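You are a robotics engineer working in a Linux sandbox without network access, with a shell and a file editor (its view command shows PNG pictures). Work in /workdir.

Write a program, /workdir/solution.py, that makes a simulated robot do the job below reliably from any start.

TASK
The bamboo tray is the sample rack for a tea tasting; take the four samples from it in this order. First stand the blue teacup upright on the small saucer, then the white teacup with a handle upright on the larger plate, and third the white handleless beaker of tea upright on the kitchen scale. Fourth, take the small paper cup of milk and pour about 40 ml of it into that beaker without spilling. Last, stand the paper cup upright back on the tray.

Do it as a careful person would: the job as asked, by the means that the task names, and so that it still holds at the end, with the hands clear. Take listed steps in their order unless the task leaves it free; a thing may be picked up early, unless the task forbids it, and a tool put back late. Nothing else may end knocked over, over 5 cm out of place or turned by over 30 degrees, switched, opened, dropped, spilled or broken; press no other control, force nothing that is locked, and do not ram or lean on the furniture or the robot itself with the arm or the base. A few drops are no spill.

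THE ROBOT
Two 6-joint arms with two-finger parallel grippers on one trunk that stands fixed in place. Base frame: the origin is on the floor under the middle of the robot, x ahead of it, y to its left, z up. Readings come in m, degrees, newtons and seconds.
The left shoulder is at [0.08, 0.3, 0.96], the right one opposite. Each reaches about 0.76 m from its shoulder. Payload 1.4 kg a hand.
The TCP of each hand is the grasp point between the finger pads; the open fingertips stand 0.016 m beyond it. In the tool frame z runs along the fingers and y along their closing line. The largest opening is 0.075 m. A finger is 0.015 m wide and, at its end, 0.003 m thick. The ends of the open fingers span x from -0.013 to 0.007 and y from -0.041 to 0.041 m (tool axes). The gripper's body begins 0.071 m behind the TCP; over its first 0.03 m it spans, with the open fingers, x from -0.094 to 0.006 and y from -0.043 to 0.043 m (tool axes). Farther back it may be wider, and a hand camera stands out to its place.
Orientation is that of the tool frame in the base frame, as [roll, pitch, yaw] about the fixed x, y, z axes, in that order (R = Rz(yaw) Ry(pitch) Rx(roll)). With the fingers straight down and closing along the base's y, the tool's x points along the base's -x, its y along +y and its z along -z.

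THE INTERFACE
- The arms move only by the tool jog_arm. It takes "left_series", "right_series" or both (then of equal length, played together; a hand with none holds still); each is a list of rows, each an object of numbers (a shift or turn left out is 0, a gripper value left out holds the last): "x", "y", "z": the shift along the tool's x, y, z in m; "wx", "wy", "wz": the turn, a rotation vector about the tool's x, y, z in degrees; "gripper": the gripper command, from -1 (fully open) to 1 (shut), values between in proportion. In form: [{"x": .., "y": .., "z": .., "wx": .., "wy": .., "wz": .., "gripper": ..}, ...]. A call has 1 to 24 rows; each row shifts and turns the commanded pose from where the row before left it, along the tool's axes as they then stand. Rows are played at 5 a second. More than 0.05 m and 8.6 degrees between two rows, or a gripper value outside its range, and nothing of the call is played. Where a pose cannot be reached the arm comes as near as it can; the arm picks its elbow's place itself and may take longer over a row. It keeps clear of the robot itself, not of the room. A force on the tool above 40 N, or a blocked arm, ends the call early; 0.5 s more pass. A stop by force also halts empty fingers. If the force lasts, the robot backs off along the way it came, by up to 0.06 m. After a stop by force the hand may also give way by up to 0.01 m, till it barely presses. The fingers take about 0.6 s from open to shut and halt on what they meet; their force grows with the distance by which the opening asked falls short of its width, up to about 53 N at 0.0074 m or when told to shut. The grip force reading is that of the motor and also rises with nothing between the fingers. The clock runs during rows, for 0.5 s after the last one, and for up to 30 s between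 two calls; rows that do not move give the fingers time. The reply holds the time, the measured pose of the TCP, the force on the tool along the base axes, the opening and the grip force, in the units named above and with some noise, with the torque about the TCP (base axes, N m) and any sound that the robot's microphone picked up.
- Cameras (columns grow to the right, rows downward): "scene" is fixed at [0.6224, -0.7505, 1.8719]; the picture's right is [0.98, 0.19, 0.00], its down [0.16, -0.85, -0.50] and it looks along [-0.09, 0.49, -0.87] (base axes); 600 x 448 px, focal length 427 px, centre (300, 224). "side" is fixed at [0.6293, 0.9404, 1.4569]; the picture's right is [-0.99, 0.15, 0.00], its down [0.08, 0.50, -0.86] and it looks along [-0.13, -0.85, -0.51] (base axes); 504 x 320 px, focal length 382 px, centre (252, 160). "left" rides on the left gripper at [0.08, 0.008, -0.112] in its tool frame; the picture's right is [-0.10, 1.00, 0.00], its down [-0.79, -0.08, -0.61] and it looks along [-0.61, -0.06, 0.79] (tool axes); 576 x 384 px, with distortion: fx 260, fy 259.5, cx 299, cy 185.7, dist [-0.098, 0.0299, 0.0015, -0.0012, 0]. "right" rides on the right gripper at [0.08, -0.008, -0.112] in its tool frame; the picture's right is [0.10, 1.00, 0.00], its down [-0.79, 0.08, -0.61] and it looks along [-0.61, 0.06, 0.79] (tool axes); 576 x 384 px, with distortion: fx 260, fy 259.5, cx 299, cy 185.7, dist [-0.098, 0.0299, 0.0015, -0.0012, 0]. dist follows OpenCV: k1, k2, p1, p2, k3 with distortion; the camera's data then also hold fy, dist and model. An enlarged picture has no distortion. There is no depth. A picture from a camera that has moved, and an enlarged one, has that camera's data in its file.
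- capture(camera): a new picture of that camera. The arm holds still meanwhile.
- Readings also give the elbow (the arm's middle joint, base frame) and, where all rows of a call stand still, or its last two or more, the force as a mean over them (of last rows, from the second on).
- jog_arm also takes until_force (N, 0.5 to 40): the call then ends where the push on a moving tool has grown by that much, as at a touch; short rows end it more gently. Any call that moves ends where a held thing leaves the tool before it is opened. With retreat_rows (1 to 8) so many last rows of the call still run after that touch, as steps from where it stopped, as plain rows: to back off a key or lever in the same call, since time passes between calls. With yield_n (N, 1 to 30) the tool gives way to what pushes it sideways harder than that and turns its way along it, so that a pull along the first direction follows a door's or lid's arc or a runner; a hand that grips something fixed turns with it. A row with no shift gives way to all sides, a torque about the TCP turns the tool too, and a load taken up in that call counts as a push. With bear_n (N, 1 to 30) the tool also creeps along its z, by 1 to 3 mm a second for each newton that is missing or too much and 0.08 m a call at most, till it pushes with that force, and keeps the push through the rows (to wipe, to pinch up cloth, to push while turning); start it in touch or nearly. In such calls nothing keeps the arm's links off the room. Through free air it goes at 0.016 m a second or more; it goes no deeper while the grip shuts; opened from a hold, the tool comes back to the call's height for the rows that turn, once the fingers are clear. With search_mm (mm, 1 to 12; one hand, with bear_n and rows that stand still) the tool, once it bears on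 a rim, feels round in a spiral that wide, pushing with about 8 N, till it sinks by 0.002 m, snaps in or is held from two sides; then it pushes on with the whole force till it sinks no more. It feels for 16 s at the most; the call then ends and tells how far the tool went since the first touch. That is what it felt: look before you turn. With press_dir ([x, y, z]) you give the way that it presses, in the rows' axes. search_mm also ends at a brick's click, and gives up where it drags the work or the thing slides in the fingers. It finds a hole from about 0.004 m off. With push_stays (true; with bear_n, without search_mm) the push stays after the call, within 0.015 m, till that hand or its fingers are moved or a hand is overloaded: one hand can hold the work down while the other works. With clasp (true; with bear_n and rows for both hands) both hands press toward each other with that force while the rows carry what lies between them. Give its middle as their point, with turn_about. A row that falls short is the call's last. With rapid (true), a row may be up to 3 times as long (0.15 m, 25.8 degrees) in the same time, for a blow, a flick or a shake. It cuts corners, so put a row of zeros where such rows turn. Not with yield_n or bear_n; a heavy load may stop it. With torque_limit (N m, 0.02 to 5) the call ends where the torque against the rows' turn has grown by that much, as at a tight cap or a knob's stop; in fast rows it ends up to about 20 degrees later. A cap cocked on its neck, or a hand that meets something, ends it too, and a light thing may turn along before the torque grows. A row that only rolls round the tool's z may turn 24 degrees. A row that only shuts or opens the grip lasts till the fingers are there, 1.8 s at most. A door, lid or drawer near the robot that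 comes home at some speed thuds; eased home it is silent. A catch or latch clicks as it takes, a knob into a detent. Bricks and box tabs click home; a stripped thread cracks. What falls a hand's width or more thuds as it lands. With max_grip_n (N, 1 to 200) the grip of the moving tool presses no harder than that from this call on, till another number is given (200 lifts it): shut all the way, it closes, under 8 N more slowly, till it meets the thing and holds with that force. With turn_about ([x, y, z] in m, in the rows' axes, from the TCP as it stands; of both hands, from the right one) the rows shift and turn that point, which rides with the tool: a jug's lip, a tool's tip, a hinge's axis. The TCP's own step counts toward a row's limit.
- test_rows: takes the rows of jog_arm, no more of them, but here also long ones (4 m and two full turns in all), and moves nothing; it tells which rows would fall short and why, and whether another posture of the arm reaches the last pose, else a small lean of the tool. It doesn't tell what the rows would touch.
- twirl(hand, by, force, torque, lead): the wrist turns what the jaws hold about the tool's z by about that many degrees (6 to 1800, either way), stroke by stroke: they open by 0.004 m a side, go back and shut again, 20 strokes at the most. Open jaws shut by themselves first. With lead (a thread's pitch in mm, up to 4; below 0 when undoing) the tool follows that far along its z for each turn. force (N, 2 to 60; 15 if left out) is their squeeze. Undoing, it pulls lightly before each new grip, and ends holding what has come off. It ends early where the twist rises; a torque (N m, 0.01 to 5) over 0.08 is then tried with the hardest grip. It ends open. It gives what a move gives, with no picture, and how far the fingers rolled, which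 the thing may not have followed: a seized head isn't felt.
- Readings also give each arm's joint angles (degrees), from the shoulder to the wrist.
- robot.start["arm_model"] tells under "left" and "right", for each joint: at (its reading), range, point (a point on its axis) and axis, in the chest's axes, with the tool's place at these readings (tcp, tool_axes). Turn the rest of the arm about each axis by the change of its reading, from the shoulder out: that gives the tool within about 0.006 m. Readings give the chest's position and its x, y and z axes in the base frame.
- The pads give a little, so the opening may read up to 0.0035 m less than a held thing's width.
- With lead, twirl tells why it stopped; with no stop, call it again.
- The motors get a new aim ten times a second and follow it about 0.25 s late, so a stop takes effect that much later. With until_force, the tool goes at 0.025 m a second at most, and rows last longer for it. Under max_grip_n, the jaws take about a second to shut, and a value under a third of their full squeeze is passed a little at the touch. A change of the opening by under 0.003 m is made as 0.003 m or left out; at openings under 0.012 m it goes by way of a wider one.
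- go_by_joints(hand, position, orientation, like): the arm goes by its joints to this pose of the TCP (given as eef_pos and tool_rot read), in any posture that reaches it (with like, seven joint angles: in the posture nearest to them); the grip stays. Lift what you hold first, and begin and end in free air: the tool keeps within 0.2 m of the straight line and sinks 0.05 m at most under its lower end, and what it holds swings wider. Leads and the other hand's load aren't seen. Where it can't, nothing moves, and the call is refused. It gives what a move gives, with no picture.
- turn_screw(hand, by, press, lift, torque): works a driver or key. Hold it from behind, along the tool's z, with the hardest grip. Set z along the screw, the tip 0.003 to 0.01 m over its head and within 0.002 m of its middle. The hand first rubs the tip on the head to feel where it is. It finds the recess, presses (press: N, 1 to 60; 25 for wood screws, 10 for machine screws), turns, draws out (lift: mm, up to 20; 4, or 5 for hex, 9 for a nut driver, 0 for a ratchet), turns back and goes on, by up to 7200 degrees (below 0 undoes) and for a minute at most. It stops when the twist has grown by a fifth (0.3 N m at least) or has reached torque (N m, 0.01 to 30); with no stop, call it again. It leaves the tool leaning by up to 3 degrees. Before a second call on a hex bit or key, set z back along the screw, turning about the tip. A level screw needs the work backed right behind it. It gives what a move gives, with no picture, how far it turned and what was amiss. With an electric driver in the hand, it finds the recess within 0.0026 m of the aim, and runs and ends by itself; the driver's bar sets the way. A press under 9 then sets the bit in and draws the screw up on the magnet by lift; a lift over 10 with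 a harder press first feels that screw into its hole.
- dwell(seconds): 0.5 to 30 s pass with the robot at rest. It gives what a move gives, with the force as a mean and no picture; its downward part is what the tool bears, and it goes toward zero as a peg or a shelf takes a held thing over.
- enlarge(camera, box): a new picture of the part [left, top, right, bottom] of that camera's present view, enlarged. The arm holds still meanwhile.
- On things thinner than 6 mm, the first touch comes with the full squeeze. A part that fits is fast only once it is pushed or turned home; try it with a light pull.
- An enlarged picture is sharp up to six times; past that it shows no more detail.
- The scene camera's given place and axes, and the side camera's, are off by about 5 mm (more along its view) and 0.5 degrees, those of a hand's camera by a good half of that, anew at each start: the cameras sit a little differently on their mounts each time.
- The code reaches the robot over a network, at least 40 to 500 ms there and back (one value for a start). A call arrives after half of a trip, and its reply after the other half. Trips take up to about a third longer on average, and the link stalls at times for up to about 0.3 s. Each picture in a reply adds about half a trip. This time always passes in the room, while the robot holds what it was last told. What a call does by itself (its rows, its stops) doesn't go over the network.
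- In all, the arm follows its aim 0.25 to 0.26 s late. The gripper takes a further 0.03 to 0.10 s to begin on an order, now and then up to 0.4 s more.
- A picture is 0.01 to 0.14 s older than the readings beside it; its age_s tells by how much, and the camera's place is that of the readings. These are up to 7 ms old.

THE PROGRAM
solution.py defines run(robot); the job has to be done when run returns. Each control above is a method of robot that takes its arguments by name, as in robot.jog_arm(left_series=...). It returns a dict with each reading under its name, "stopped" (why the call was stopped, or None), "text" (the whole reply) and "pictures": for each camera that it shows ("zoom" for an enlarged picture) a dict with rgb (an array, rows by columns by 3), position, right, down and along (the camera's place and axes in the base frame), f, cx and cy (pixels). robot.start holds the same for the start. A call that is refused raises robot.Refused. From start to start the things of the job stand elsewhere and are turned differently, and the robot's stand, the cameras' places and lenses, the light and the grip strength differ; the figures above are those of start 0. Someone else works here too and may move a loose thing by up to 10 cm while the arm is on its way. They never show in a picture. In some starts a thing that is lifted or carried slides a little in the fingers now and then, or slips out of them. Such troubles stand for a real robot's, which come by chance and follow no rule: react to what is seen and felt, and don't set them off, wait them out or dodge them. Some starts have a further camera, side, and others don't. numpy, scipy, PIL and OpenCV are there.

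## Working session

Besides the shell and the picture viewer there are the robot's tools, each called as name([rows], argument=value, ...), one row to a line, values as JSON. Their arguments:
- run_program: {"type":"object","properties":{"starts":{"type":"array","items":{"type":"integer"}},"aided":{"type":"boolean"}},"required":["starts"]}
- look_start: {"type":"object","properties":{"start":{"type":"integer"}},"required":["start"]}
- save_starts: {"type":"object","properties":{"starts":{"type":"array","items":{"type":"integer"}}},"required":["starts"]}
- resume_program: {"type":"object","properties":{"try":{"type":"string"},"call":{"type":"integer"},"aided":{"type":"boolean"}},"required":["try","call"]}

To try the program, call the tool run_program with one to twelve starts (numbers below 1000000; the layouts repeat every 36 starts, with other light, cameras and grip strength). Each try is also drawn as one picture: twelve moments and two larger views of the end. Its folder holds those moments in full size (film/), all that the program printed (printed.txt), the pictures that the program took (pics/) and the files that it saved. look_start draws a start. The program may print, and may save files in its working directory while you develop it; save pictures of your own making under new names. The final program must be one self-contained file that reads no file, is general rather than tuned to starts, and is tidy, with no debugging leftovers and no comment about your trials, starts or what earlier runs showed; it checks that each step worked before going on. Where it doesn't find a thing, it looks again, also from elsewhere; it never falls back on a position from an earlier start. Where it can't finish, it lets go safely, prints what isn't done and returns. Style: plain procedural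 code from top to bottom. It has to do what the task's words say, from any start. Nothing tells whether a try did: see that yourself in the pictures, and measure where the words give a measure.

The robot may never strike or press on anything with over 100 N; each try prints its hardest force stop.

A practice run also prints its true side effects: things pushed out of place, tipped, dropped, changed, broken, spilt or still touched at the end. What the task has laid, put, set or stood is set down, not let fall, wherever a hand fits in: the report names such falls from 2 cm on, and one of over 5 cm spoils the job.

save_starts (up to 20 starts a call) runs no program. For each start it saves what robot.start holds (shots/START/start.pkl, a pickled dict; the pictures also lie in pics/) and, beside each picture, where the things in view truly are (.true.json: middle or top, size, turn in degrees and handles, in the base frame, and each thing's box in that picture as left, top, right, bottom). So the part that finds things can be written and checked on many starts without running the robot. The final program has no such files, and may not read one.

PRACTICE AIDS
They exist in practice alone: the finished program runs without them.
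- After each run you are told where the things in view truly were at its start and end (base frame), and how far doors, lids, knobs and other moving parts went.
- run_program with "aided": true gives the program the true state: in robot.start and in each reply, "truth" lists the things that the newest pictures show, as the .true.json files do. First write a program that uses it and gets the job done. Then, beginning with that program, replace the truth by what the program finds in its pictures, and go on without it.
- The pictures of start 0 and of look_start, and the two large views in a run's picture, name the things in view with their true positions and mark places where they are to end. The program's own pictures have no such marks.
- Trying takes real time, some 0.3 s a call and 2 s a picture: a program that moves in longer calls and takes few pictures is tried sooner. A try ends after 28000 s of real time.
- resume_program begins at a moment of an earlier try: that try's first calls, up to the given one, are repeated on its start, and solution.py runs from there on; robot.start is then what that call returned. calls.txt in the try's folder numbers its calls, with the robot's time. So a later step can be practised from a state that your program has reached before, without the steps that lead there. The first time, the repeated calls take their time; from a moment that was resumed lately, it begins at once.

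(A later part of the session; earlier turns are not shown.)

```bash
cd /workdir && cat p2_vision.py
```

```text
# ---------------------------------------------------------------- pictures

DISPLAY = np.array([[-.031, -.074, .018], [.031, -.074, .018], [.031, -.098, .018], [-.031, -.098, .018]])
RANDOM = np.random.default_rng(0)


def project(pic, points):
    seen = (points - pic['position']) @ np.column_stack([pic['right'], pic['down'], pic['along']])
    x, y = np.moveaxis(seen[..., :2] / np.maximum(seen[..., 2:], .01), -1, 0)
    if 'dist' in pic:
        k1, k2, p1, p2 = pic['dist'][:4]
        r = np.minimum(x * x + y * y, 4)
        g = 1 + k1 * r + k2 * r * r
        x, y = x * g + 2 * p1 * x * y + p2 * (r + 2 * x * x), y * g + p1 * (r + 2 * y * y) + 2 * p2 * x * y
    return np.stack([pic['cx'] - .5 + pic['f'] * x, pic['cy'] - .5 + pic.get('fy', pic['f']) * y], -1)


def rays(pic, pixels):
    K = np.array([[pic['f'], 0, pic['cx'] - .5], [0, pic.get('fy', pic['f']), pic['cy'] - .5], [0, 0, 1]])
    x = cv2.undistortPoints(np.array(pixels, float).reshape(-1, 1, 2), K,
                            np.array(pic.get('dist', np.zeros(5)), float)).reshape(-1, 2)
    return unit(pic['along'] + x[:, :1] * pic['right'] + x[:, 1:] * pic['down'])


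def sample(image, pixels):
    return map_coordinates(image, [pixels[..., 1], pixels[..., 0]], order=1, mode='nearest')


def prepared(pic):
    """Add a picture's brightness and hues, with its whitest part taken as white, and a mask of what is in view."""
    rgb = cv2.GaussianBlur(pic['rgb'].astype(np.float32), (0, 0), .7) + 12
    pale = rgb[::2, ::2].min(2)
    white = rgb[::2, ::2][pale >= np.percentile(pale, 97)].mean(0)
    r, g, b = np.moveaxis(rgb / white, -1, 0)
    clear = np.zeros(r.shape, bool)
    clear[3:-3, 3:-3] = True
    return dict(pic, features=np.dstack([.7 * np.log((r + g + b) / 3), np.log(r / b), 1.5 * np.log(r / g)]), clear=clear)


def masked(pic, bodies):
    """The picture without what these convex bodies hide."""
    hidden = np.zeros(pic['clear'].shape, np.uint8)
    for body in bodies:
        if ((body - pic['position']) @ pic['along']).min() > .01:
            cv2.fillConvexPoly(hidden, cv2.convexHull(project(pic, body).round().astype(np.int32)), 1)
    return dict(pic, clear=pic['clear'] & (cv2.dilate(hidden, np.ones((7, 7), np.uint8)) == 0))


def cup_points(name):
    """Points all over a cup, in its own frame."""
    radii, heights = np.transpose(PROFILE[name])
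    rings = [circle(12) * np.interp(h, heights, radii) + h * UP for h in np.linspace(0, heights[-1], 5)]
    return np.vstack(rings + [HANDLE] * ('teacup' in name))


def cells(pic, pixels):
    h, w = pic['clear'].shape
    return (pixels[..., 1] + .5).clip(0, h - 1).astype(int), (pixels[..., 0] + .5).clip(0, w - 1).astype(int)


def colour_map(pic, name):
    """How well each pixel's colour suits a thing, from 0 to 1."""
    light, warm, red = np.moveaxis(pic['features'] / [.7, 1, 1.5], -1, 0)
    grey = np.interp(warm, [-.45, -.25, .24, .38], [0, 1, 1, 0])
    if name == 'blue teacup':
        suits = np.interp(warm, [-.45, -.2], [1, 0])
    elif name == 'tray':
        wood = np.clip(np.median(np.append(red[warm > .25], .23)), .16, .24)
        suits = np.interp(warm, [.1, .22], [0, 1]) * np.interp(red - wood, [-.085, -.025], [1, 0])
    elif name == 'scale':
        suits = grey * np.interp(light, [-1.1, -.6], [1, .5])
    else:
        suits = grey * np.interp(light, [-1.2, -.8], [0, 1])
    return np.where(pic['clear'], suits, .4)


def edge_map(pic, blur):
    """The products of each pixel's gradients: xx, xy and yy."""
    smooth = cv2.GaussianBlur(pic['features'], (0, 0), blur)
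    gx, gy = (cv2.Sobel(smooth, -1, *d, scale=blur * .4) for d in ((1, 0), (0, 1)))
    return [cv2.transform(product, np.ones((1, 3))) for product in (gx * gx, gx * gy, gy * gy)]


def slab_outline(name):
    a, b, r, h = SLAB[name]
    points, tangents = [], []
    for normal in circle(4):
        tangent, half = np.cross(UP, normal), np.array([a, b, 0])
        points += [normal * half + t * tangent * (half - r) + (h - .002) * UP for t in np.linspace(-.95, .95, 10)]
        tangents += [tangent] * 10
    if name == 'scale':
        for p, q, count in zip(DISPLAY, np.roll(DISPLAY, -1, 0), (4, 2, 4, 2)):
            points += [p + (q - p) * (i + .5) / count for i in range(count)]
            tangents += [unit(q - p)] * count
    return np.array(points), np.array(tangents)


def outline(name, eye):
    """Points and tangents of the edges that a thing shows to an eye, in the thing's own frame."""
    if name in SLAB:
        return slab_outline(name)
    profile = np.array(PROFILE[name])
    facing, distance = np.arctan2(eye[1], eye[0]), np.hypot(eye[0], eye[1])
    r, h = profile[-1]
    near, low = np.linspace(-1.2, 1.2, 14), np.linspace(-1, 1, 9)
    if name not in CUPS:
        rings = [(r, h, np.linspace(0, 2 * np.pi, 48, endpoint=False))]
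    else:
        steep = np.arctan2(eye[2] - profile[:, 1], distance * np.cos(low)[:, None] - profile[:, 0])
        rings = [(*profile[steep.argmax(1)].T, low)]
        rings.append((r - .0025 * np.clip(5 * (eye[2] - h) / distance, 0, 1), h, near))
        if eye[2] > h:
            rings.append((r, h, np.linspace(1.45, 2 * np.pi - 1.45, 24)))
    points, tangents = [], []
    for r, h, angles in rings:
        c, s = np.cos(facing + angles), np.sin(facing + angles)
        points.append(np.column_stack([r * c, r * s, h + 0 * c]))
        tangents.append(np.column_stack([-s, c, 0 * c]))
    for (r0, h0), (r1, h1) in zip(profile, profile[1:]):
        slope = (r1 - r0) / (h1 - h0)
        graze = (r0 + slope * (eye[2] - h0)) / distance
        if h1 < .01 or h1 - h0 < .004 or abs(graze) > .9:
            continue
        count = max(1, int((h1 - h0) / .005))
        t = (np.arange(count)[:, None] + .5) / count
        for angle in facing + np.array([-1, 1]) * np.arccos(graze):
            out = np.array([np.cos(angle), np.sin(angle), 0])
            points.append((r0 + t * (r1 - r0)) * out + (h0 + t * (h1 - h0)) * UP)
            tangents.append(np.tile(slope * out + UP, (count, 1)))
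    return np.vstack(points), np.vstack(tangents)


def surface(name, eye):
    """Points where a thing shows its own colour to an eye, and points round a flat thing where it doesn't."""
    if name in SLAB:
        a, b, _, h = SLAB[name]
        square = circle(12) / np.abs(circle(12)).max(1, keepdims=True)
        inside, outside = ([a - .028, b - .04, 0], .025) if name == 'scale' else ([a - .01, b - .01, 0], .012)
        return square * inside + h * UP, square * [a + outside, b + outside, 0] + h / 2 * UP
    radii, heights = np.transpose(PROFILE[name])
    if name not in CUPS:
        return circle(12) * .75 * radii[-1] + .7 * heights[-1] * UP, circle(12) * (radii[-1] + .025)
    angles, parts = grid(heading_of(eye) + np.linspace(-54, 54, 4), [.45, .6, .75, .9])
    out = spin_about('z', angles)[:, :, 0]
    return out * np.interp(parts * heights[-1], heights, radii)[:, None] + parts[:, None] * heights[-1] * UP, None


def eye_of(pic, T):
    return (pic['position'] - origin(T)) @ axes(T)


def drawn(pic, T, points, tangents):
    """An outline's pixels and its normals in a picture."""
    pixels = project(pic, apply(T, points))
    step = project(pic, apply(T, points + 1e-4 * tangents)) - pixels + 1e-9
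    return pixels, unit(step[..., ::-1] * [1, -1])


def edge_strength(pic, edges, pixels, normals):
    """How clearly an edge with these normals runs through these pixels, from 0 to 1."""
    at, (c, s) = cells(pic, pixels), np.moveaxis(normals, -1, 0)
    xx, xy, yy = (product[at] for product in edges)
    across = c * c * xx + 2 * c * s * xy + s * s * yy
    edge = np.maximum(np.sqrt(np.abs(across)) - np.sqrt(np.abs(xx + yy - across)), 0)
    return np.where(pic['clear'][at], edge / (edge + .12), .3)


def match(pic, name, poses, colours, edges):
    """How well the picture shows a thing at each of these poses, by its colour and its outline."""
    eyes = np.einsum('ni,nij->nj', pic['position'] - origin(poses), axes(poses))
    eye = np.median([np.hypot(eyes[:, 0], eyes[:, 1]), 0 * eyes[:, 1], eyes[:, 2]], axis=1)
    if name not in SLAB:
        poses = poses @ frame(R=spin_about('z', heading_of(eyes)))
    inside, outside = surface(name, eye)
    weight = .8 if name == 'tray' else .5
    score = weight * colours[cells(pic, project(pic, apply(poses, inside)))].mean(-1)
    likely = score >= (.3 if name == 'blue teacup' else .6) * score.max()
    if outside is not None:
        score[likely] -= (weight - .2) * colours[cells(pic, project(pic, apply(poses[likely], outside)))].mean(-1)
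    score[likely] += edge_strength(pic, edges, *drawn(pic, poses[likely], *outline(name, eye))).mean(-1)
    return score


def nudged(T, pivot, steps):
    """Poses that differ from T by these shifts and turns, which are given in the frame pivot."""
    return pivot @ frame(steps[:, :3], spin(steps[:, 3:])) @ np.linalg.inv(pivot) @ T


def search(pic, name, T, pivot, spread):
    """The pose near T that the picture shows best, by ever narrower sampling, and its score."""
    colours, tries = colour_map(pic, name), RANDOM.normal(size=(2400, 6))
    size = np.max(spread[:3]) * pic['f'] / np.linalg.norm(origin(T) - pic['position'])
    for part in (.4, .2, .1, .05):
        poses = nudged(T, pivot, tries * spread)
        score = match(pic, name, poses, colours, edge_map(pic, np.clip(size * part / 2, 1.2, 5)))
        score -= .005 * (tries ** 2 * (spread > 0)).sum(1)
        tries = np.repeat(tries[np.argsort(-score)[:30]], 30, axis=0) + part * RANDOM.normal(size=(900, 6))
    return poses[score.argmax()], score.max()


def refine(pic, name, T0, pivot, spread):
    """Fit the outline to the edges; gives the pose, the part of the edges that agree and the part in view."""
    T, v = T0, np.zeros(6)
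    for reach in (5, 4, 3, 3):
        points, tangents = outline(name, eye_of(pic, T))
        pixels, normals = drawn(pic, T, points, tangents)
        s = np.arange(-reach - 1, reach + 1.1, .5)
        across = pixels[:, None] + s[:, None] * normals[:, None]
        strip = np.dstack([sample(pic['features'][..., i], across) for i in range(3)])
        rise = np.linalg.norm(strip[:, 4:] - strip[:, :-4], axis=2)
        i = (rise / (rise + .3) * np.exp(-.6 * (s[2:-2] / reach) ** 2))[:, 1:-1].argmax(1) + 1
        a, b, c = (rise[np.arange(len(i)), i + k] for k in (-1, 0, 1))
        offset = s[i + 2] + .5 * np.clip((a - c) / (2 * np.minimum(a - 2 * b + c, -1e-6)), -1, 1)
        edges, seen = pixels + offset[:, None] * normals, pic['clear'][cells(pic, pixels)]
        weight = seen * np.clip((b - .02) / .08, 0, 1)
        for _ in range(4):
            poses = nudged(T0, pivot, (v + 1e-3 * np.eye(7, 6, -1)) * spread)
            errors = ((project(pic, apply(poses, points)) - edges) * normals).sum(-1)
            T, error, J = poses[0], errors[0], (errors[1:] - errors[0]) / 1e-3
            w = weight / (1 + (error / (.25 * reach)) ** 2) / 2
            v = v - np.linalg.solve((J * w) @ J.T + np.eye(6), J @ (w * error) + v)
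    tolerance = max(1.3, .001 * pic['f'] / np.linalg.norm(origin(T) - pic['position']))
    agreeing = (np.abs(error) < tolerance) & (weight > .3)
    return T, agreeing.sum() / max(seen.sum(), 1), seen.mean()


def lies_on(things, goal, position, margin=0):
    local = (position - origin(things[goal])) @ axes(things[goal])
    if goal in SLAB:
        return np.all(np.abs(local[:2]) < np.array(SLAB[goal][:2]) - margin)
    return np.hypot(*local[:2]) < PROFILE[goal][-1][0] - margin


def standing(pic, things, name, T):
    """Slide a pose along the line of sight until the thing stands on whatever lies under it."""
    top = (SLAB.get(name) or PROFILE[name][-1])[-1]
    sight = origin(T) + top * UP - pic['position']
    for goal, (seat, _) in SEAT.items():
        seated = shifted(T, sight * (COUNTER + seat - T[2, 3]) / sight[2])
        if name in CUPS and goal in things and lies_on(things, goal, origin(seated)):
            return seated
    return shifted(T, sight * (COUNTER - T[2, 3]) / sight[2])


def details(pic, name, poses):
    """From 0 to 1, how well a thing shows its marks: a cup a pale inner wall and its drink, the scale a green display."""
    if name in CUPS:
        r, h = PROFILE[name][-1]
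        away = r * unit((origin(poses) - pic['position']) * [1, 1, 0])
        at = cells(pic, project(pic, origin(poses) + h * UP + np.multiply.outer([.7, -.2, -.45, -.7], away)))
        light, warm, _ = np.moveaxis(pic['features'][at], -1, 0)
        darker = light[0] - light[1:].min(0)
        drink = {'beaker': darker > .1, 'paper cup': darker < .42}.get(name, darker > .32)
        return np.where(pic['clear'][at].all(0), (light[0] > -.75) * (np.abs(warm[0]) < .25) * (.8 + .2 * drink), .9)
    if name == 'scale':
        points = .75 * DISPLAY + .25 * np.roll(DISPLAY, 2, 0)
        red = [pic['features'][cells(pic, project(pic, apply(poses, points * [1, end, 1])))][..., 2] for end in (1, -1)]
        return np.interp(np.median(red[1] - red[0], axis=-1), [-.05, .05], [.6, 1])
    return np.ones(poses.shape[:-2])


def locate(pic, things, name, T):
    """The merit and the pose of a standing thing near T; the merit is 0 if the picture doesn't show it there."""
    spread = np.array([.008, .008, .001, 0, 0, .06 * (name in SLAB)])
    T, score = search(pic, name, T, T, spread)
    T, agreement, seen = refine(pic, name, T, T, spread + [0, 0, .008, 0, 0, 0])
    merit = score + agreement - .9 - .4 * seen
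    return max(merit, 0) * (agreement > .5 and seen > .35), standing(pic, things, name, T)


def find(pic, known, name, expected):
    """Search the counter for a thing, clear of the known ones and first of all near where it is expected."""
    step, turns = (.016, 20) if name in SLAB else (.005, 1)
    x, y, turn = grid(np.arange(.33, .9, step), np.arange(-.65, .7, step), np.arange(turns) * 180 / turns)
    poses = frame(np.column_stack([x, y, 0 * x + COUNTER + .006 * (name in CUPS)]), spin_about('z', turn))
    for other, T in known.items():
        if (other in CUPS) == (name in CUPS):
            poses = poses[apart(poses, T) > (.06 if name in CUPS else .13)]
    score = match(pic, name, poses, colour_map(pic, name), edge_map(pic, np.clip(step * pic['f'] / 2.5, 1.2, 3)))
    if name in CUPS:
        score *= details(pic, name, poses)
    if expected is not None:
        score -= .3 * (apart(poses, expected) > .15)
    fits = []
    for _ in range(4):
        best = poses[score.argmax()]
        score[apart(poses, best) < .04] = -1
        for turn in {'scale': (0, 180), 'tray': (0, 90)}.get(name, (0,)):
            merit, T = locate(pic, known, name, best @ frame(R=spin_about('z', turn)))
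            fits.append((merit + details(pic, name, T) - 1, T))
    return max(fits, key=lambda fit: fit[0])


def cup_bodies(things):
    return [apply(T, cup_points(name)[:60]) for name, T in things.items() if name in CUPS]


def without(things, *names):
    return {name: T for name, T in things.items() if name not in names}


def turned_to_handle(pic, things, name):
    """A teacup's pose with its x axis towards the handle."""
    T, pic = things[name], masked(pic, cup_bodies(without(things, name)))
    turned = T @ frame(R=spin_about('z', np.arange(0, 360, 3)))
    pixels, normals = drawn(pic, turned, HANDLE, np.gradient(HANDLE, axis=0))
    half = .0045 * pic['f'] / np.linalg.norm(origin(T) - pic['position'])
    edges, at = edge_map(pic, max(.8, half / 4)), cells(pic, pixels)
    sides = np.minimum(*(edge_strength(pic, edges, pixels + side * half * normals, normals) for side in (-1, 1)))
    score = colour_map(pic, name)[at] * (sides + .15) - .18
    behind = turned[:, :2, 0] @ (pic['position'] - origin(T))[:2] < 0
    hidden = ~masked(pic, cup_bodies({name: T}))['clear'][at] & behind[:, None]
    return turned[np.where(hidden, 0, score).sum(1).argmax()]


def recognise(pic, things, names, elsewhere=True):
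    """Update these things from a picture, each where it last stood or else elsewhere; gives those not seen."""
    lost = []
    for name in names:
        view = pic if name in CUPS else masked(pic, cup_bodies(things))
        merit, T = locate(view, things, name, things[name]) if name in things else (0, None)
        if merit:
            things[name] = T
        else:
            lost.append(name)
    for name in lost * elsewhere:
        known = without(things, *lost)
        expected = things.get(name, things.get('tray') if name in CUPS else None)
        merit, T = find(masked(pic, cup_bodies(known)), known, name, expected)
        if merit > .3:
            things[name] = T
            lost.remove(name)
    for name in set(names) - set(lost):
        things[name] = standing(pic, things, name, things[name])
    return lost
```

```bash
cd /workdir && cat p2b_display.py p3_plan.py
```

```text
# ---------------------------------------------------------------- the scale's display

# The display's digits, at one character to the millimetre.
FONT = (
    '  .+###+       +##.     .+###+.    .+###+.       .###   +#######+    +###+.  .#########.  .+###+.    .+###+   ',
    '  #######    .####.    .#######.  +#######.      ####   +#######+   +######. .#########. .#######.  .######+  ',
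    ' +##. .##.  +##+##.    ###. .###  ###. .##+     +####   +##        .##+ .##+  ......+##  ###   ###  ###. .##+ ',
    ' ##+   +##  ++..##.    +#+   +## .++.   ##+    .##+##   +#+        +##   ...       .##.  ##+   +## .##+   +## ',
    ' ##+   +##  .  .##.          +##        ##+    +#..##   +#+ ...    ##+             +#+   ###   +## .##.   +## ',
    '.##+   .##.    .##.         .##+     ..+##.   .#+ .##   ###+###+  .##.+##+.       .##.   .##+.+##. .##+   +##.',
    '.##+   .##.    .##.        .###     .###+     ##. .##   ########+ .########+      ##+     .#####.   ###. .###.',
    '.##+   .##.    .##.       +###.      ####+.  +#+  .##   +++.  +##..###. .###     +##.    .##+++##.  .########.',
    ' ##+   .##.    .##.      +##+.         .##+ .#+   .##         .##..##+   .##.    ##+     ##+   +##.  .###+.##.',
    ' ##+   +##     .##.     +##+            +##.+##########       .##+ ##+   .##.   .##.    .##+   .##.       +## ',
    ' +##   +##     .##.    .##+      +##.   +##.+##########.++.   .##. +##   .##.   +##.    .##+   .##. ...   +## ',
    ' .##+..##+     .##.    ###...... .###...###       .##.  ###...###  .##+ .###    ###      ###   +##. +##. +##+ ',
    '  +######   +########+.#########. +#######+       .##.  .#######.   +######.    ##+      .###+###+  .######+  ',
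    '   +###+    +++#++#+#+.++++++++#.  .+###+.        .##.   .+###+.     .###+.     +++       .+###+.    .+###+   ',
)


def digits_near(pic, T, reach):
    """The likeliest place of three digits in T's plane, within reach of it, and each one's scores for 0 to 9."""
    ink = np.pad([[' .+#'.index(mark) for mark in row] for row in FONT], ((2, 2), (0, 0))).astype(np.float32)
    glyphs = np.hsplit(cv2.resize(-ink, None, fx=2, fy=2), 10)
    x, y = np.meshgrid(np.arange(-reach - .017, reach + .017, .0005), np.arange(reach + .01, -reach - .01, -.0005))
    points = apply(T, np.dstack([x, y, 0 * x]))
    green = cv2.GaussianBlur(pic['rgb'][..., 1].astype(np.float32), (0, 0), 1)
    flat = sample(green, project(pic, points)) + RANDOM.standard_normal(x.shape, np.float32)  # never quite blank
    scores = np.array([cv2.dilate(cv2.matchTemplate(flat, glyph, cv2.TM_CCOEFF_NORMED), np.ones((3, 5)))
                       for glyph in glyphs])
    places = np.array([scores[..., :-44], scores[..., 22:-22], scores[..., 44:]])
    row, column = np.unravel_index(places.max(1).sum(0).argmax(), places.shape[2:])
    return points[row + 18, column + 33], places[..., row, column]


def read_display(pic, scale):
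    """The three digits on the display in an enlarged picture, as a number; None unless all of them are clear."""
    middle = apply(scale, DISPLAY).mean(0)
    for reach, turns, sizes in ((.08, [-5., 0., 5.], [1]), (.014, np.arange(-9, 10, 3.), [.86, .93, 1, 1.07, 1.15])):
        fits = [digits_near(pic, frame(pic['position'] + size * (middle - pic['position']),
                                       axes(scale) @ spin_about('z', turn)), reach)
                for turn in turns for size in sizes]
        middle, scores = max(fits, key=lambda fit: fit[1].max(1).sum())
    second, best = np.sort(scores, axis=1)[:, -2:].T
    return int(scores.argmax(1) @ [100, 10, 1]) if best.min() > .8 and (best - second).min() > .03 else None

# ---------------------------------------------------------------- planning

# The hand as spheres (x, y, z, radius) in the tool's frame: fingers, body and wrist, the camera on its rod.
FINGER = np.array([[.002, .022, .010, .007], [-.002, .024, -.005, .011], [-.008, .026, -.025, .016],
                   [-.012, .028, -.050, .020], [-.045, .028, -.055, .020], [-.075, .025, -.075, .025],
                   [-.015, .025, -.085, .025]])
HAND = np.vstack([FINGER, FINGER * [1, -1, 1, 1],
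                  [[-.044, 0, -.100, .045], [-.044, 0, -.166, .040], [-.044, 0, -.240, .040],
                   [.020, 0, -.124, .008], [.050, 0, -.124, .008], [.087, 0, -.124, .019]]])
# For each cup: how far the fingertips may reach into it, how far its weight pulls the arm down, and by how many
# degrees it sags in the pinch.
DIP = {'blue teacup': .022, 'white teacup': .022, 'beaker': .028, 'paper cup': .027}
SAG = {'blue teacup': .030, 'white teacup': .030, 'beaker': .036, 'paper cup': .014}
HANG = {'blue teacup': 7, 'white teacup': 7, 'beaker': 2.5, 'paper cup': 6}
CARRY_HEIGHT = COUNTER + .028
CARRY_GAP, HAND_GAP = .009, .028
POURING_REACH = .6


def outward(arm, points):
    return unit((points - arm['base']) * [1, 1, 0])


def radius_of(arm, points):
    return np.linalg.norm((points - arm['base'])[..., :2], axis=-1)


def nominal_trim(name):
    """What has to be added to a command to bear a cup: a shift and a turn, along the arm, to its left and up."""
    return SAG.get(name, 0) * np.array([[.15, 0, 1], [0, -2.6, 0]])


def aim(arm, tools, trim):
    """The commands that bring the soft arm to these poses; the trim swings with the arm and grows with its reach."""
    swing = spin_about('z', heading_of(origin(tools) - arm['base']))
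    shift = swing @ trim[0] * (radius_of(arm, origin(tools))[..., None] / .6) ** 2
    return frame(origin(tools) - arm['shift'] + shift, spin(swing @ trim[1]) @ axes(tools) @ arm['lean'].T)


def joint_room(arm, tools):
    """How far the arm is from its nearest limit at these poses; a degree counts as a millimetre."""
    wrist = origin(tools) + axes(tools) @ [-.044, 0, -.1663]
    out = outward(arm, wrist)
    along, left = tools[..., :3, 2], np.cross(UP, out)
    sideways = (along * left).sum(-1)
    hand = np.arctan2(along[..., 2], (along * out).sum(-1))
    u = radius_of(arm, wrist) - .02 - .074 * np.cos(hand)
    v = wrist[..., 2] - arm['base'][2] - .074 * np.sin(hand)
    span = np.hypot(u, v)
    upper = np.arctan2(v, u) + np.arccos(np.clip((.264 ** 2 + span ** 2 - .2523 ** 2) / (.528 * span), -1, 1))
    fore = np.arctan2(v - .264 * np.sin(upper), u - .264 * np.cos(upper))
    roll = np.arccos(np.clip((tools[..., :3, 0] * unit(np.cross(left, along))).sum(-1), -1, 1))
    angles = np.degrees([np.pi / 2 - upper, upper - fore + .24, fore - hand - .24, np.arcsin(sideways), roll])
    limits = np.reshape([80, 170, 85, 85, 115], (5,) + (1,) * span.ndim)
    return np.minimum(.513 - span, (limits - np.abs(angles)).min(0) / 1000)


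def solids(name):
    """A thing as upright rounded boxes: x, y, half length, half width, rounding and height in its own frame."""
    if name == 'tray':
        a, b, _, h = SLAB[name]
        rims = [(s * (a - .008), 0, 0, b - .008, .008, h) for s in (-1, 1)]
        rims += [(0, s * (b - .008), a - .008, 0, .008, h) for s in (-1, 1)]
        return rims + [(0, 0, a, b, 0, SEAT[name][0])]
    if name == 'scale':
        a, b, _, h = SLAB[name]
        tare_button = (.055, -.087, 0, 0, .012, h + .016)
        return [(0, 0, a, b, 0, h + .001), tare_button]
    return [(0, 0, 0, 0, *PROFILE[name][-1])] + [(.055, 0, 0, 0, .014, .057)] * ('teacup' in name)


def distances(things, points):
    """For each solid of the things: how far these points are beside it, and how far above it."""
    for name, T in things.items():
        local = np.moveaxis((points - origin(T)) @ axes(T), -1, 0)
        for x, y, a, b, r, h in solids(name):
            beside = np.hypot(np.maximum(np.abs(local[0] - x) - a, 0), np.maximum(np.abs(local[1] - y) - b, 0)) - r
            yield np.maximum(beside, 0), local[2] - h


def clearance(things, centres, radii=0):
    """The least gap between spheres and the things."""
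    gap = np.ones(centres.shape[:-1])
    for beside, above in distances(things, centres):
        gap = np.minimum(gap, np.hypot(beside, np.maximum(above, 0)))
    return (gap - radii).min(-1)


def crowding(gap):
    return np.where(gap > .002, 3 * np.maximum(1 - gap / .025, 0) ** 2, np.inf)


def risk(arm, things, tools, load=None):
    """0 for poses well within reach and clear of everything, growing towards the limits, infinite past them."""
    room = joint_room(arm, aim(arm, tools, arm['trim'] if load == arm['load'] else nominal_trim(load)))
    centres = apply(tools, HAND[:, :3])
    above = np.maximum(centres[..., 2] - COUNTER, FRONT_EDGE - centres[..., 0]) - HAND[:, 3]
    gap = np.minimum(clearance(things, centres, HAND[:, 3]), above.min(-1))
    return np.where(room > 0, np.maximum(1 - room / .025, 0) ** 2 + crowding(gap), np.inf)


def carrying_risk(arm, things, tools):
    """The same with the held cup, which has to keep off the other cups and should stay low and over the counter."""
    cups = tools @ arm['hold']
    cost = crowding(clearance(without(things, *FLATS), apply(cups, cup_points(arm['load']))))
    nearest = min(T[0, 3] for T in things.values())
    cost += 10 * (cups[..., 2, 3] - COUNTER) + 30 * np.maximum(nearest - .01 - cups[..., 0, 3], 0)
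    return cost + risk(arm, things, tools, arm['load'])


def headroom(arm, things, tools):
    """How far these poses could sink before the hand or its cup came down on the counter or on a thing close by."""
    centres, radii = apply(tools, HAND[:, :3]), 1.3 * HAND[:, 3]
    if arm['load']:
        points = apply(tools @ arm['hold'], cup_points(arm['load']))
        centres, radii = np.concatenate([centres, points], -2), np.pad(radii, (0, points.shape[-2]))
    height = centres[..., 2] - COUNTER
    for beside, above in distances(things, centres):
        height = np.minimum(height, above + np.maximum(beside - radii - .02, 0))
    return (height - radii).min(-1)


def skimming(arm, things, tools):
    """These poses at the height where the held cup just clears the things."""
    return shifted(tools, (arm['gap'] - headroom(arm, things, tools))[..., None] * UP)


def pinch(name, side, pitch):
    """The tool's pose on a cup's left (1) or right (-1) rim, in a frame at the cup's foot with x ahead."""
    (r, h), t = PROFILE[name][-1], np.radians(pitch)
    depth = min(.65 * r * np.tan(t) - .007 / np.cos(t), DIP[name] - .016 * np.sin(t) - .007 * np.cos(t))
    return frame([0, side * (r - .003), h - depth], tool_axes(0, pitch))


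def pinch_of(hold):
    """The same for a cup that hangs in the fingers."""
    tool = np.linalg.inv(hold)
    return frame(R=spin_about('z', -heading_of(tool[:3, 2]))) @ tool


def over_rim(tools):
    return shifted(tools, .045 * UP - .02 * unit(tools[..., :3, 2] * [1, 1, 0]))


def plan_pick(arm, things, name, hand):
    """The cost and the tool's pose of the best heading for this pinch."""
    cup, others = things[name], without(things, name)
    turn = np.arange(-45, 46, 5.)
    tools = frame(origin(cup), spin_about('z', heading_of(origin(cup) - arm['base']) + turn)) @ hand
    cost = risk(arm, others, tools) + risk(arm, things, over_rim(tools)) / 2 + (turn / 40) ** 2
    cost += risk(arm, others, shifted(tools, .025 * UP), name)
    if 'teacup' in name:
        handle = apply(cup, HANDLE[:3])
        gap = np.linalg.norm(apply(tools, HAND[:, :3])[:, :, None] - handle, axis=-1) - HAND[:, 3, None]
        cost += 10 * np.maximum(1 - gap.min((1, 2)) / .035, 0) ** 2
    return cost.min(), tools[cost.argmin()]


def seat_of(things, goal):
    """Where a cup's foot belongs on a goal; on the scale that is the middle of the part beyond the display."""
    return origin(things[goal]) + axes(things[goal]) @ [0, .022 * (goal == 'scale'), SEAT[goal][0]]


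def plan_put(arm, things, name, hand, seat, leeway):
    """The cost and the tool's pose of the best way to stand the cup on a seat, or up to leeway short of it."""
    others = without(things, name)
    turn, short, lean = grid(np.arange(-48, 49, 8.), np.linspace(0, leeway, 4), [-3., 0., 3.])
    R = spin_about('z', heading_of(seat - arm['base']) + turn) @ spin_about('y', lean)
    feet = seat - short[:, None] * outward(arm, seat)
    tools = frame(feet, R) @ hand
    raised = shifted(tools, .022 * UP)
    cost = risk(arm, others, tools) + risk(arm, others, raised, name)
    cost += risk(arm, others, over_rim(tools)) / 2
    cost += (turn / 50) ** 2 + .7 * (short / leeway) ** 2 + (lean / 4) ** 2
    if name == 'beaker':
        cost += 60 * np.maximum(radius_of(arm, feet) - POURING_REACH, 0)
    return cost.min(), tools[cost.argmin()]


def pouring(beaker, hand, heading, tilt):
    """The tool's pose with the paper cup tipped away from the fingers; its lip comes over the beaker as it tips."""
    (r, h), (beaker_r, beaker_h) = PROFILE['paper cup'][-1], PROFILE['beaker'][-1]
    side, wall = np.sign(hand[1, 3]), np.radians(np.minimum(tilt, 80) + 6.5)
    height = np.interp(tilt, [55, 75], [.042, .028])
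    beside = np.maximum(.014, beaker_r - (height * np.sin(wall) - .018) / np.cos(wall))
    lip = frame(np.stack([0 * beside, side * beside, beaker_h + height], -1), spin_about('x', side * tilt))
    return frame(origin(beaker), spin_about('z', heading)) @ lip @ shifted(hand, [0, side * r, -h])


def hides_display(arm, things, tools, hand):
    """Whether the hand, the paper cup or the beaker hides the scale's display from every fixed camera at these poses."""
    cup = apply(np.linalg.inv(hand), np.outer([.02, .05, .08], UP))
    spheres = np.vstack([HAND, np.column_stack([cup, [.03, .035, .04]]), [-.044, 0, -.3, .05]])
    display, hidden = apply(things['scale'], DISPLAY).mean(0), True
    for sight in unit(arm['cameras'] - display):
        gap = np.linalg.norm(np.cross(apply(tools, spheres[:, :3]) - display, sight), axis=-1) - spheres[:, 3]
        behind_beaker = clearance({'beaker': things['beaker']}, display + np.outer(np.arange(0, .2, .01), sight)) < .008
        hidden = hidden & (behind_beaker | (gap.min(-1) < .015))
    return hidden


def plan_pour(arm, things, hand):
    """The cost and the heading of the best way to pour."""
    turn = np.arange(-48, 49, 6.)
    headings = heading_of(origin(things['beaker']) - arm['base']) + turn
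    tools = pouring(things['beaker'], hand, headings[:, None], np.arange(0, 91, 15.))
    cost = 6 * risk(arm, without(things, 'paper cup'), tools, 'paper cup').max(1) + (turn / 50) ** 2
    cost += 2 * hides_display(arm, things, tools[:, 3:6], hand).mean(1)
    return cost.min(), headings[cost.argmin()]


def plan_lookouts(arm, things):
    """A few poses, the best first, from which the hand's camera sees the scale's display beside the held cup."""
    display = apply(things['scale'], DISPLAY).mean(0)
    turn, rise, aside, above = grid(np.arange(-100, 101, 10.), [0, .03, .06, .09], [.25, .55], [.17, .32])
    tools = frame((CARRY_HEIGHT + rise)[:, None] * UP, spin_about('z', turn)) @ pinch_of(arm['hold'])
    eyes = origin(tools) + axes(tools) @ HAND[-1, :3]
    sights = np.column_stack([-above, -np.sign(arm['hold'][1, 3]) * aside, 1 + 0 * above])
    sights = unit(np.einsum('nij,nj->ni', axes(tools), sights))
    distance = (display[2] - eyes[:, 2]) / np.minimum(sights[:, 2], -.05)
    tools = shifted(tools, (display - distance[:, None] * sights - eyes) * [1, 1, 0])
    lines = display - np.linspace(.02, .2, 19)[:, None] * sights[:, None]
    cost = carrying_risk(arm, things, tools) - distance / sights[:, 2]
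    cost += 10 * np.maximum(1 - clearance({'beaker': things['beaker']}, lines) / .025, 0) ** 2
    lookouts = []
    while len(lookouts) < 3 and np.isfinite(cost.min()):
        lookouts.append(tools[cost.argmin()])
        cost[apart(tools, lookouts[-1]) < .06] = np.inf
    return lookouts


def plan_pinch(arm, things, name, goal, pour):
    """The cost and the tool's pose of the best pinch that also serves for what follows."""
    plans = []
    for side, pitch in zip(*grid([1, -1], np.arange(20, 47, 2))):
        hand = pinch(name, side, pitch)
        cost, tool = plan_pick(arm, things, name, hand)
        if np.isfinite(cost):
            cost += plan_put(arm, things, name, hand, seat_of(things, goal), .7 * SEAT[goal][1])[0]
            cost += plan_pour(arm, things, hand)[0] if pour else 0
        cost += ((46 - pitch) / 16) ** 2 + (max(30 - pitch, 0) / 3) ** 2 * (name == 'paper cup')
        plans.append((cost + (3 * (side > 0) if pour else .3 * (side < 0)), tool))
    return min(plans, key=lambda plan: plan[0])


def glide(arm, A, B, parts):
    """Poses at these parts of the way from A to B, swinging about the arm's base."""
    swing = heading_of(origin(B) - arm['base']) - heading_of(origin(A) - arm['base'])
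    swung = frame(arm['base'], spin_about('z', np.append(parts, -1) * swing)) @ frame(-arm['base'])
    B = swung[-1] @ B
    parts = np.reshape(parts, (-1, 1))
    R = axes(A) @ spin(parts * turn_of(axes(A).T @ axes(B)))
    return swung[:-1] @ frame(origin(A) + parts * (origin(B) - origin(A)), R)


def plan_route(arm, things, A, B):
    """The cost and the poses of the best arc from A to B, between the cups if that can be done and else over them."""
    parts = np.linspace(0, 1, 121)
    direct, plans = glide(arm, A, B, parts), []
    taller = {name: shifted(T, .015 * (name in CUPS) * UP) for name, T in things.items()}
    if not arm['load']:
        heights = origin(direct)[:, 2]
        direct = shifted(direct, np.outer((heights.max() - heights) * np.minimum(2 * np.sin(np.pi * parts), 1), UP))
    for bulge, skew in [(0, 1), *zip(*grid([.06, .03, -.03, -.06, -.12], [.6, 1, 1.8]))]:
        line = shifted(direct, bulge * np.sin(np.pi * parts ** skew)[:, None] * outward(arm, origin(direct)))
        steps = np.linalg.norm(np.diff(origin(line), axis=0, prepend=[origin(A)]) * [1, 1, not arm['load']], axis=1)
        way = np.cumsum(np.hypot(steps, angle_between(A, B) / 200 / len(parts)))
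        line = line[np.abs(way - np.linspace(0, way[-1], int(way[-1] / .022) + 2)[:, None]).argmin(1)]
        for below in (without(things, *CUPS) if arm['load'] else {}, taller):
            if arm['load']:
                route = skimming(arm, below, line)
                risks = carrying_risk(arm, things, route)
            else:
                route = shifted(line, np.maximum(HAND_GAP - headroom(arm, below, line), 0)[:, None] * UP)
                risks = risk(arm, things, route)
            risks += 30 * np.maximum(route[:, 0, 3] - max(A[0, 3], B[0, 3]), 0)
            length = np.linalg.norm(np.diff(origin(np.array([A, *route, B])), axis=0), axis=1).sum()
            plans.append((length + 6 * way[-1] * risks.mean() + risks.max() / 2, route))
    return min(plans, key=lambda plan: plan[0])
```

```bash
cd /workdir && cat p4_arm.py
```

```text
# ---------------------------------------------------------------- moving

def read_pose(arm):
    reading, side = arm['reading'], arm['side']
    return frame(reading[side + '_eef_pos'],
                 Rotation.from_euler('xyz', reading[side + '_tool_rot'], degrees=True).as_matrix())


def pose(arm):
    """Where the hand truly is: its reading, put right by what its camera has seen."""
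    T = read_pose(arm)
    return frame(origin(T) + arm['shift'], axes(T) @ arm['lean'])


def width(arm):
    return arm['reading'][arm['side'] + '_width']


def holding(arm):
    return arm['load'] is not None and width(arm) > .0007


def pressing(arm):
    """How far the hand stands above its command, as it does when something bears it."""
    return read_pose(arm)[2, 3] - arm['command'][2, 3]


def new_arm(robot, side):
    arm = {'side': side, 'base': np.array([.06, .3 if side == 'left' else -.3, .96]), 'reading': robot.start,
           'shift': np.array([.002, 0, -.005]), 'lean': spin_about('y', 2.), 'mount': np.zeros(3),
           'trim': nominal_trim(None), 'load': None, 'hold': None, 'gap': CARRY_GAP, 'doubts': {},
           'cameras': np.array([robot.start['pictures'][camera]['position'] for camera in fixed_cameras(robot)])}
    arm['command'] = read_pose(arm)
    return arm


def retrim(arm, shift, turn=(0, 0, 0)):
    here = origin(read_pose(arm))
    swing = spin_about('z', heading_of(here - arm['base']))
    arm['trim'] = arm['trim'] + np.array([shift / (radius_of(arm, here) / .6) ** 2, turn]) @ swing


def play(robot, arm, commands):
    """Run the arm through these commanded poses; anything that ends the move early is raised."""
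    rows = []
    for step in np.linalg.inv([arm['command'], *commands[:-1]]) @ commands:
        values = np.append(origin(step), np.degrees(turn_of(axes(step))))
        rows.append(dict(zip(('x', 'y', 'z', 'wx', 'wy', 'wz'), values.tolist())))
    reply = arm['reading'] = robot.jog_arm(**{arm['side'] + '_series': rows})
    arm['command'] = commands[-1]
    if reply['stopped'] or 'out of reach' in reply['text']:
        arm['command'] = aim(arm, pose(arm), arm['trim'] * holding(arm))
        raise RuntimeError(f"the {arm['side']} arm stopped short: {reply['stopped'] or 'out of reach'}")


def move(robot, arm, T, speed=.06, within=None):
    """Glide to a pose; with within, trim the command until the hand rests that close to it."""
    for tries in range(6):
        A, B = arm['command'], aim(arm, T, arm['trim'])
        rows = max(5 * np.linalg.norm(origin(B) - origin(A)) / speed, angle_between(A, B) / min(60 * speed, 4.5))
        count = min(int(rows) + 1, 24)
        play(robot, arm, glide(arm, A, B, (1 - np.cos(np.pi * np.arange(1, count + 1) / count)) / 2))
        miss = origin(T) - origin(pose(arm))
        if within is None or np.linalg.norm(miss / within) < 1 or tries == 5:
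            return
        if np.linalg.norm(miss) > .05:
            raise RuntimeError(f"the {arm['side']} arm is held back")
        retrim(arm, .9 * miss, .5 * turn_of(axes(T) @ axes(pose(arm)).T))


def travel(robot, arm, things, T):
    """Take the empty hand to a pose by a way that is clear of the things."""
    cost, route = plan_route(arm, things, pose(arm), T)
    if np.isinf(cost):
        raise RuntimeError(f"the {arm['side']} arm has no clear way")
    move(robot, arm, route[0], .1)
    for first in range(1, len(route), 24):
        play(robot, arm, aim(arm, route[first:first + 24], arm['trim']))
    move(robot, arm, T, .1)


def grip(robot, arm, opening, force=200):
    rows = [{'gripper': 1 - 2 * opening / .075}, {}, {}]
    arm['reading'] = robot.jog_arm(**{arm['side'] + '_series': rows}, max_grip_n=force)


def drawn_in(arm, heading, height, pitch):
    return frame(arm['base'] + spin_about('z', heading) @ [.27, 0, height], tool_axes(heading, pitch))


def park(robot, arm, things):
    """Draw the hand in and swing it aside, out of the cameras' view of the counter."""
    arm['trim'] = nominal_trim(None)
    travel(robot, arm, things, drawn_in(arm, 30 * np.sign(arm['base'][1]), .14, 35))


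# ---------------------------------------------------------------- looking

def arm_bodies(arm):
    """An arm and what it holds, as convex clouds of points."""
    tool, ball = pose(arm), np.vstack([circle(8), .6 * circle(8) + .8 * UP, .6 * circle(8) - .8 * UP])
    centres = apply(tool, HAND[:, :3])
    bodies = [centre + 1.2 * radius * ball for centre, radius in zip(centres, HAND[:, 3])]
    chain = np.array([arm['base'], arm['reading'][arm['side'] + '_elbow'], centres[16]])
    bodies += [np.vstack([a + .068 * ball, b + .068 * ball]) for a, b in zip(chain, chain[1:])]
    return bodies + (cup_bodies({arm['load']: tool @ arm['hold']}) if arm['load'] else [])


def finger_bodies(arm):
    finger = np.array([[.007, 0, .016], [.007, .003, .016], [-.008, 0, .016], [-.06, 0, -.05], [.007, 0, -.07],
                       [.007, .026, -.07], [.007, .014, -.022]]) + [0, width(arm) / 2, 0]
    return [apply(pose(arm), finger * [1, side, 1]) for side in (-1, 1)]


def as_true(arm, pic):
    """A hand camera's picture with the place and the axes that the camera truly has."""
    read, true = read_pose(arm), pose(arm)
    turned = {axis: axes(true) @ axes(read).T @ pic[axis] for axis in ('right', 'down', 'along')}
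    return dict(pic, **turned, position=origin(true) + axes(true) @ (eye_of(pic, read) + arm['mount']))


def hand_picture(robot, arm):
    pic = as_true(arm, robot.capture(camera=arm['side'])['pictures'][arm['side']])
    return masked(prepared(pic), finger_bodies(arm))


def fixed_cameras(robot):
    return [camera for camera in ('scene', 'side') if camera in robot.start['pictures']]


def fixed_picture(robot, arms, camera):
    pic = prepared(robot.capture(camera=camera)['pictures'][camera])
    return masked(pic, [body for arm in arms for body in arm_bodies(arm)])


def enlarged(robot, pic, camera, point, size):
    """A new picture of what lies within size of a point in a camera's view."""
    h, w = pic['rgb'].shape[:2]
    half = np.array([w / h, 1]) * np.clip(size * pic['f'] / np.linalg.norm(point - pic['position']), h / 12, h / 2)
    middle = np.clip(project(pic, point), half, [w, h] - half)
    return robot.enlarge(camera=camera, box=[*(middle - half).tolist(), *(middle + half).tolist()])['pictures']['zoom']


def calibrate_mount(robot, arm):
    """Find where the hand's camera sits, from the open fingertips seen against the wall."""
    pic, tool = hand_picture(robot, arm), pose(arm)
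    tips = np.array([[.007, -.039, .016], [.007, .039, .016]])
    found = []
    for x, y in project(pic, apply(tool, tips)).round().astype(int):
        window = pic['rgb'][y - 16:y + 24, x - 18:x + 18].max(2).astype(np.float32)
        window = cv2.GaussianBlur(cv2.resize(window, None, fx=4, fy=4, interpolation=cv2.INTER_CUBIC), (0, 0), 2)
        dark = window < .4 * np.percentile(window, 5) + .6 * np.percentile(window, 60)
        labels = cv2.connectedComponents(dark.astype(np.uint8))[1]
        rows, columns = np.nonzero(labels == np.bincount(labels[-1], dark[-1]).argmax())
        found.append([x - 18.375 + columns[rows < rows.min() + 8].mean() / 4, y - 16.5 + rows.min() / 4])
    across = [np.eye(3) - np.outer(ray, ray) for ray in rays(pic, found) @ axes(tool)]
    error = np.linalg.solve(sum(across), across[0] @ tips[0] + across[1] @ tips[1]) - eye_of(pic, tool)
    if np.linalg.norm(error) < .012:
        arm['mount'] = arm['mount'] + error


def wake(robot, arm):
    """Raise a hand from where it starts, calibrate its camera and park it."""
    move(robot, arm, shifted(pose(arm), max(.99 - pose(arm)[2, 3], 0) * UP), .12)
    grip(robot, arm, .075)
    move(robot, arm, drawn_in(arm, 0, .2, 18), .12)
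    calibrate_mount(robot, arm)
    grip(robot, arm, .04)
    park(robot, arm, {})


def survey(robot, arms, things, needed):
    """Update all things from the scene camera; look from elsewhere for the needed ones, and give those not found."""
    lost = THINGS
    for camera in ['scene'] + fixed_cameras(robot):
        pic = fixed_picture(robot, arms, camera)
        lost = recognise(pic, things, lost) if camera == 'scene' else recognise(pic, dict(things), lost, False)
        lost = [name for name in lost if name in needed]
        if not lost:
            return lost
    for arm, heading in [(arm, heading) for heading in (-10, 25) for arm in arms]:
        move(robot, arm, drawn_in(arm, heading * np.sign(arm['base'][1]), .22, 55), .12)
        lost = recognise(hand_picture(robot, arm), things, lost)
        park(robot, arm, things)
        if not lost:
            break
    return lost


def in_place(pic, things, name):
    """Whether the scene camera shows a thing where it was: True, False, or None if that place is hidden."""
    before, pic = things[name], pic if name in CUPS else masked(pic, cup_bodies(things))
    merit, T = locate(pic, things, name, before)
    if merit:
        return bool(apart(T, before) < .012)
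    pixels = drawn(pic, before, *outline(name, eye_of(pic, before)))[0]
    return False if pic['clear'][cells(pic, pixels)].mean() > .6 else None


def sight(pic, name, T, pivot, slack, tilts):
    """The pose of a thing near T in a hand camera's picture, or None; a rim's two edges are easily mistaken."""
    spread, fits = np.array([slack, slack, slack, *np.radians(tilts), 0]), []
    for rise in slack * np.array([0, -1, 1, -2, 2]):
        guess, score = search(pic, name, shifted(T, rise * UP), pivot, spread * [1, 1, .33, 1, 1, 1])
        guess, agreement, seen = refine(pic, name, guess, pivot, np.minimum(spread, [.005] * 3 + [.03] * 3))
        change = np.linalg.inv(pivot) @ guess @ np.linalg.inv(T) @ pivot
        oddness = ((np.append(origin(change), turn_of(axes(change)))[:5] / spread[:5]) ** 2).sum()
        fits.append(((agreement + score / 2 - .01 * oddness) * (agreement > .6 and seen > .3), guess))
    merit, T = max(fits, key=lambda fit: fit[0])
    return T if merit > .7 else None


def spot(robot, arm, things, name, slack, tilt=.5):
    """The pose in which the hand's camera sees a standing thing near its place, or None."""
    pic = hand_picture(robot, arm)
    if arm['load']:
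        pic = masked(pic, cup_bodies({arm['load']: pose(arm) @ arm['hold']}))
    return sight(pic, name, things[name], shifted(things[name], .03 * UP), slack, (tilt, tilt))


def align(robot, arm, things, name, slack, tilt=.5):
    """Put the arm's idea of its own pose right by how its camera sees a standing thing."""
    T, tool = spot(robot, arm, things, name, slack, tilt), pose(arm)
    if T is None:
        return False
    level = spin(np.cross(T[:3, 2], UP))
    arm['lean'] = arm['lean'] @ axes(tool).T @ level @ axes(tool)
    arm['shift'] = arm['shift'] + origin(things[name]) - origin(tool) - level @ (origin(T) - origin(tool))
    return True


def make_sure(robot, arms, arm, things, name):
    """Check on arrival that a thing hasn't been moved; a doubt that a survey has proved wrong isn't raised again."""
    there = in_place(fixed_picture(robot, arms, 'scene'), things, name)
    if there is None:
        there = spot(robot, arm, things, name, .012, 2) is not None
    if not there and not (name in arm['doubts'] and apart(arm['doubts'][name], things[name]) < .008):
        arm['doubts'][name], arm['gap'] = things[name], HAND_GAP
        raise RuntimeError(f'the {name} may have been moved')


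def check_hold(robot, arm):
    """See how the cup hangs in the fingers now; it swings aside more readily than fore and aft."""
    if not holding(arm):
        raise RuntimeError(f"the {arm['load']} is not in the fingers")
    pic, tool = hand_picture(robot, arm), pose(arm)
    pivot = tool @ frame(R=axes(pinch_of(arm['hold'])).T)
    for slack, tilts in ((.0015, (2.5, 1.5)), (.005, (10, 8))):
        T = sight(pic, arm['load'], tool @ arm['hold'], pivot, slack, tilts)
        if T is not None:
            arm['hold'] = np.linalg.inv(tool) @ T
            return
```

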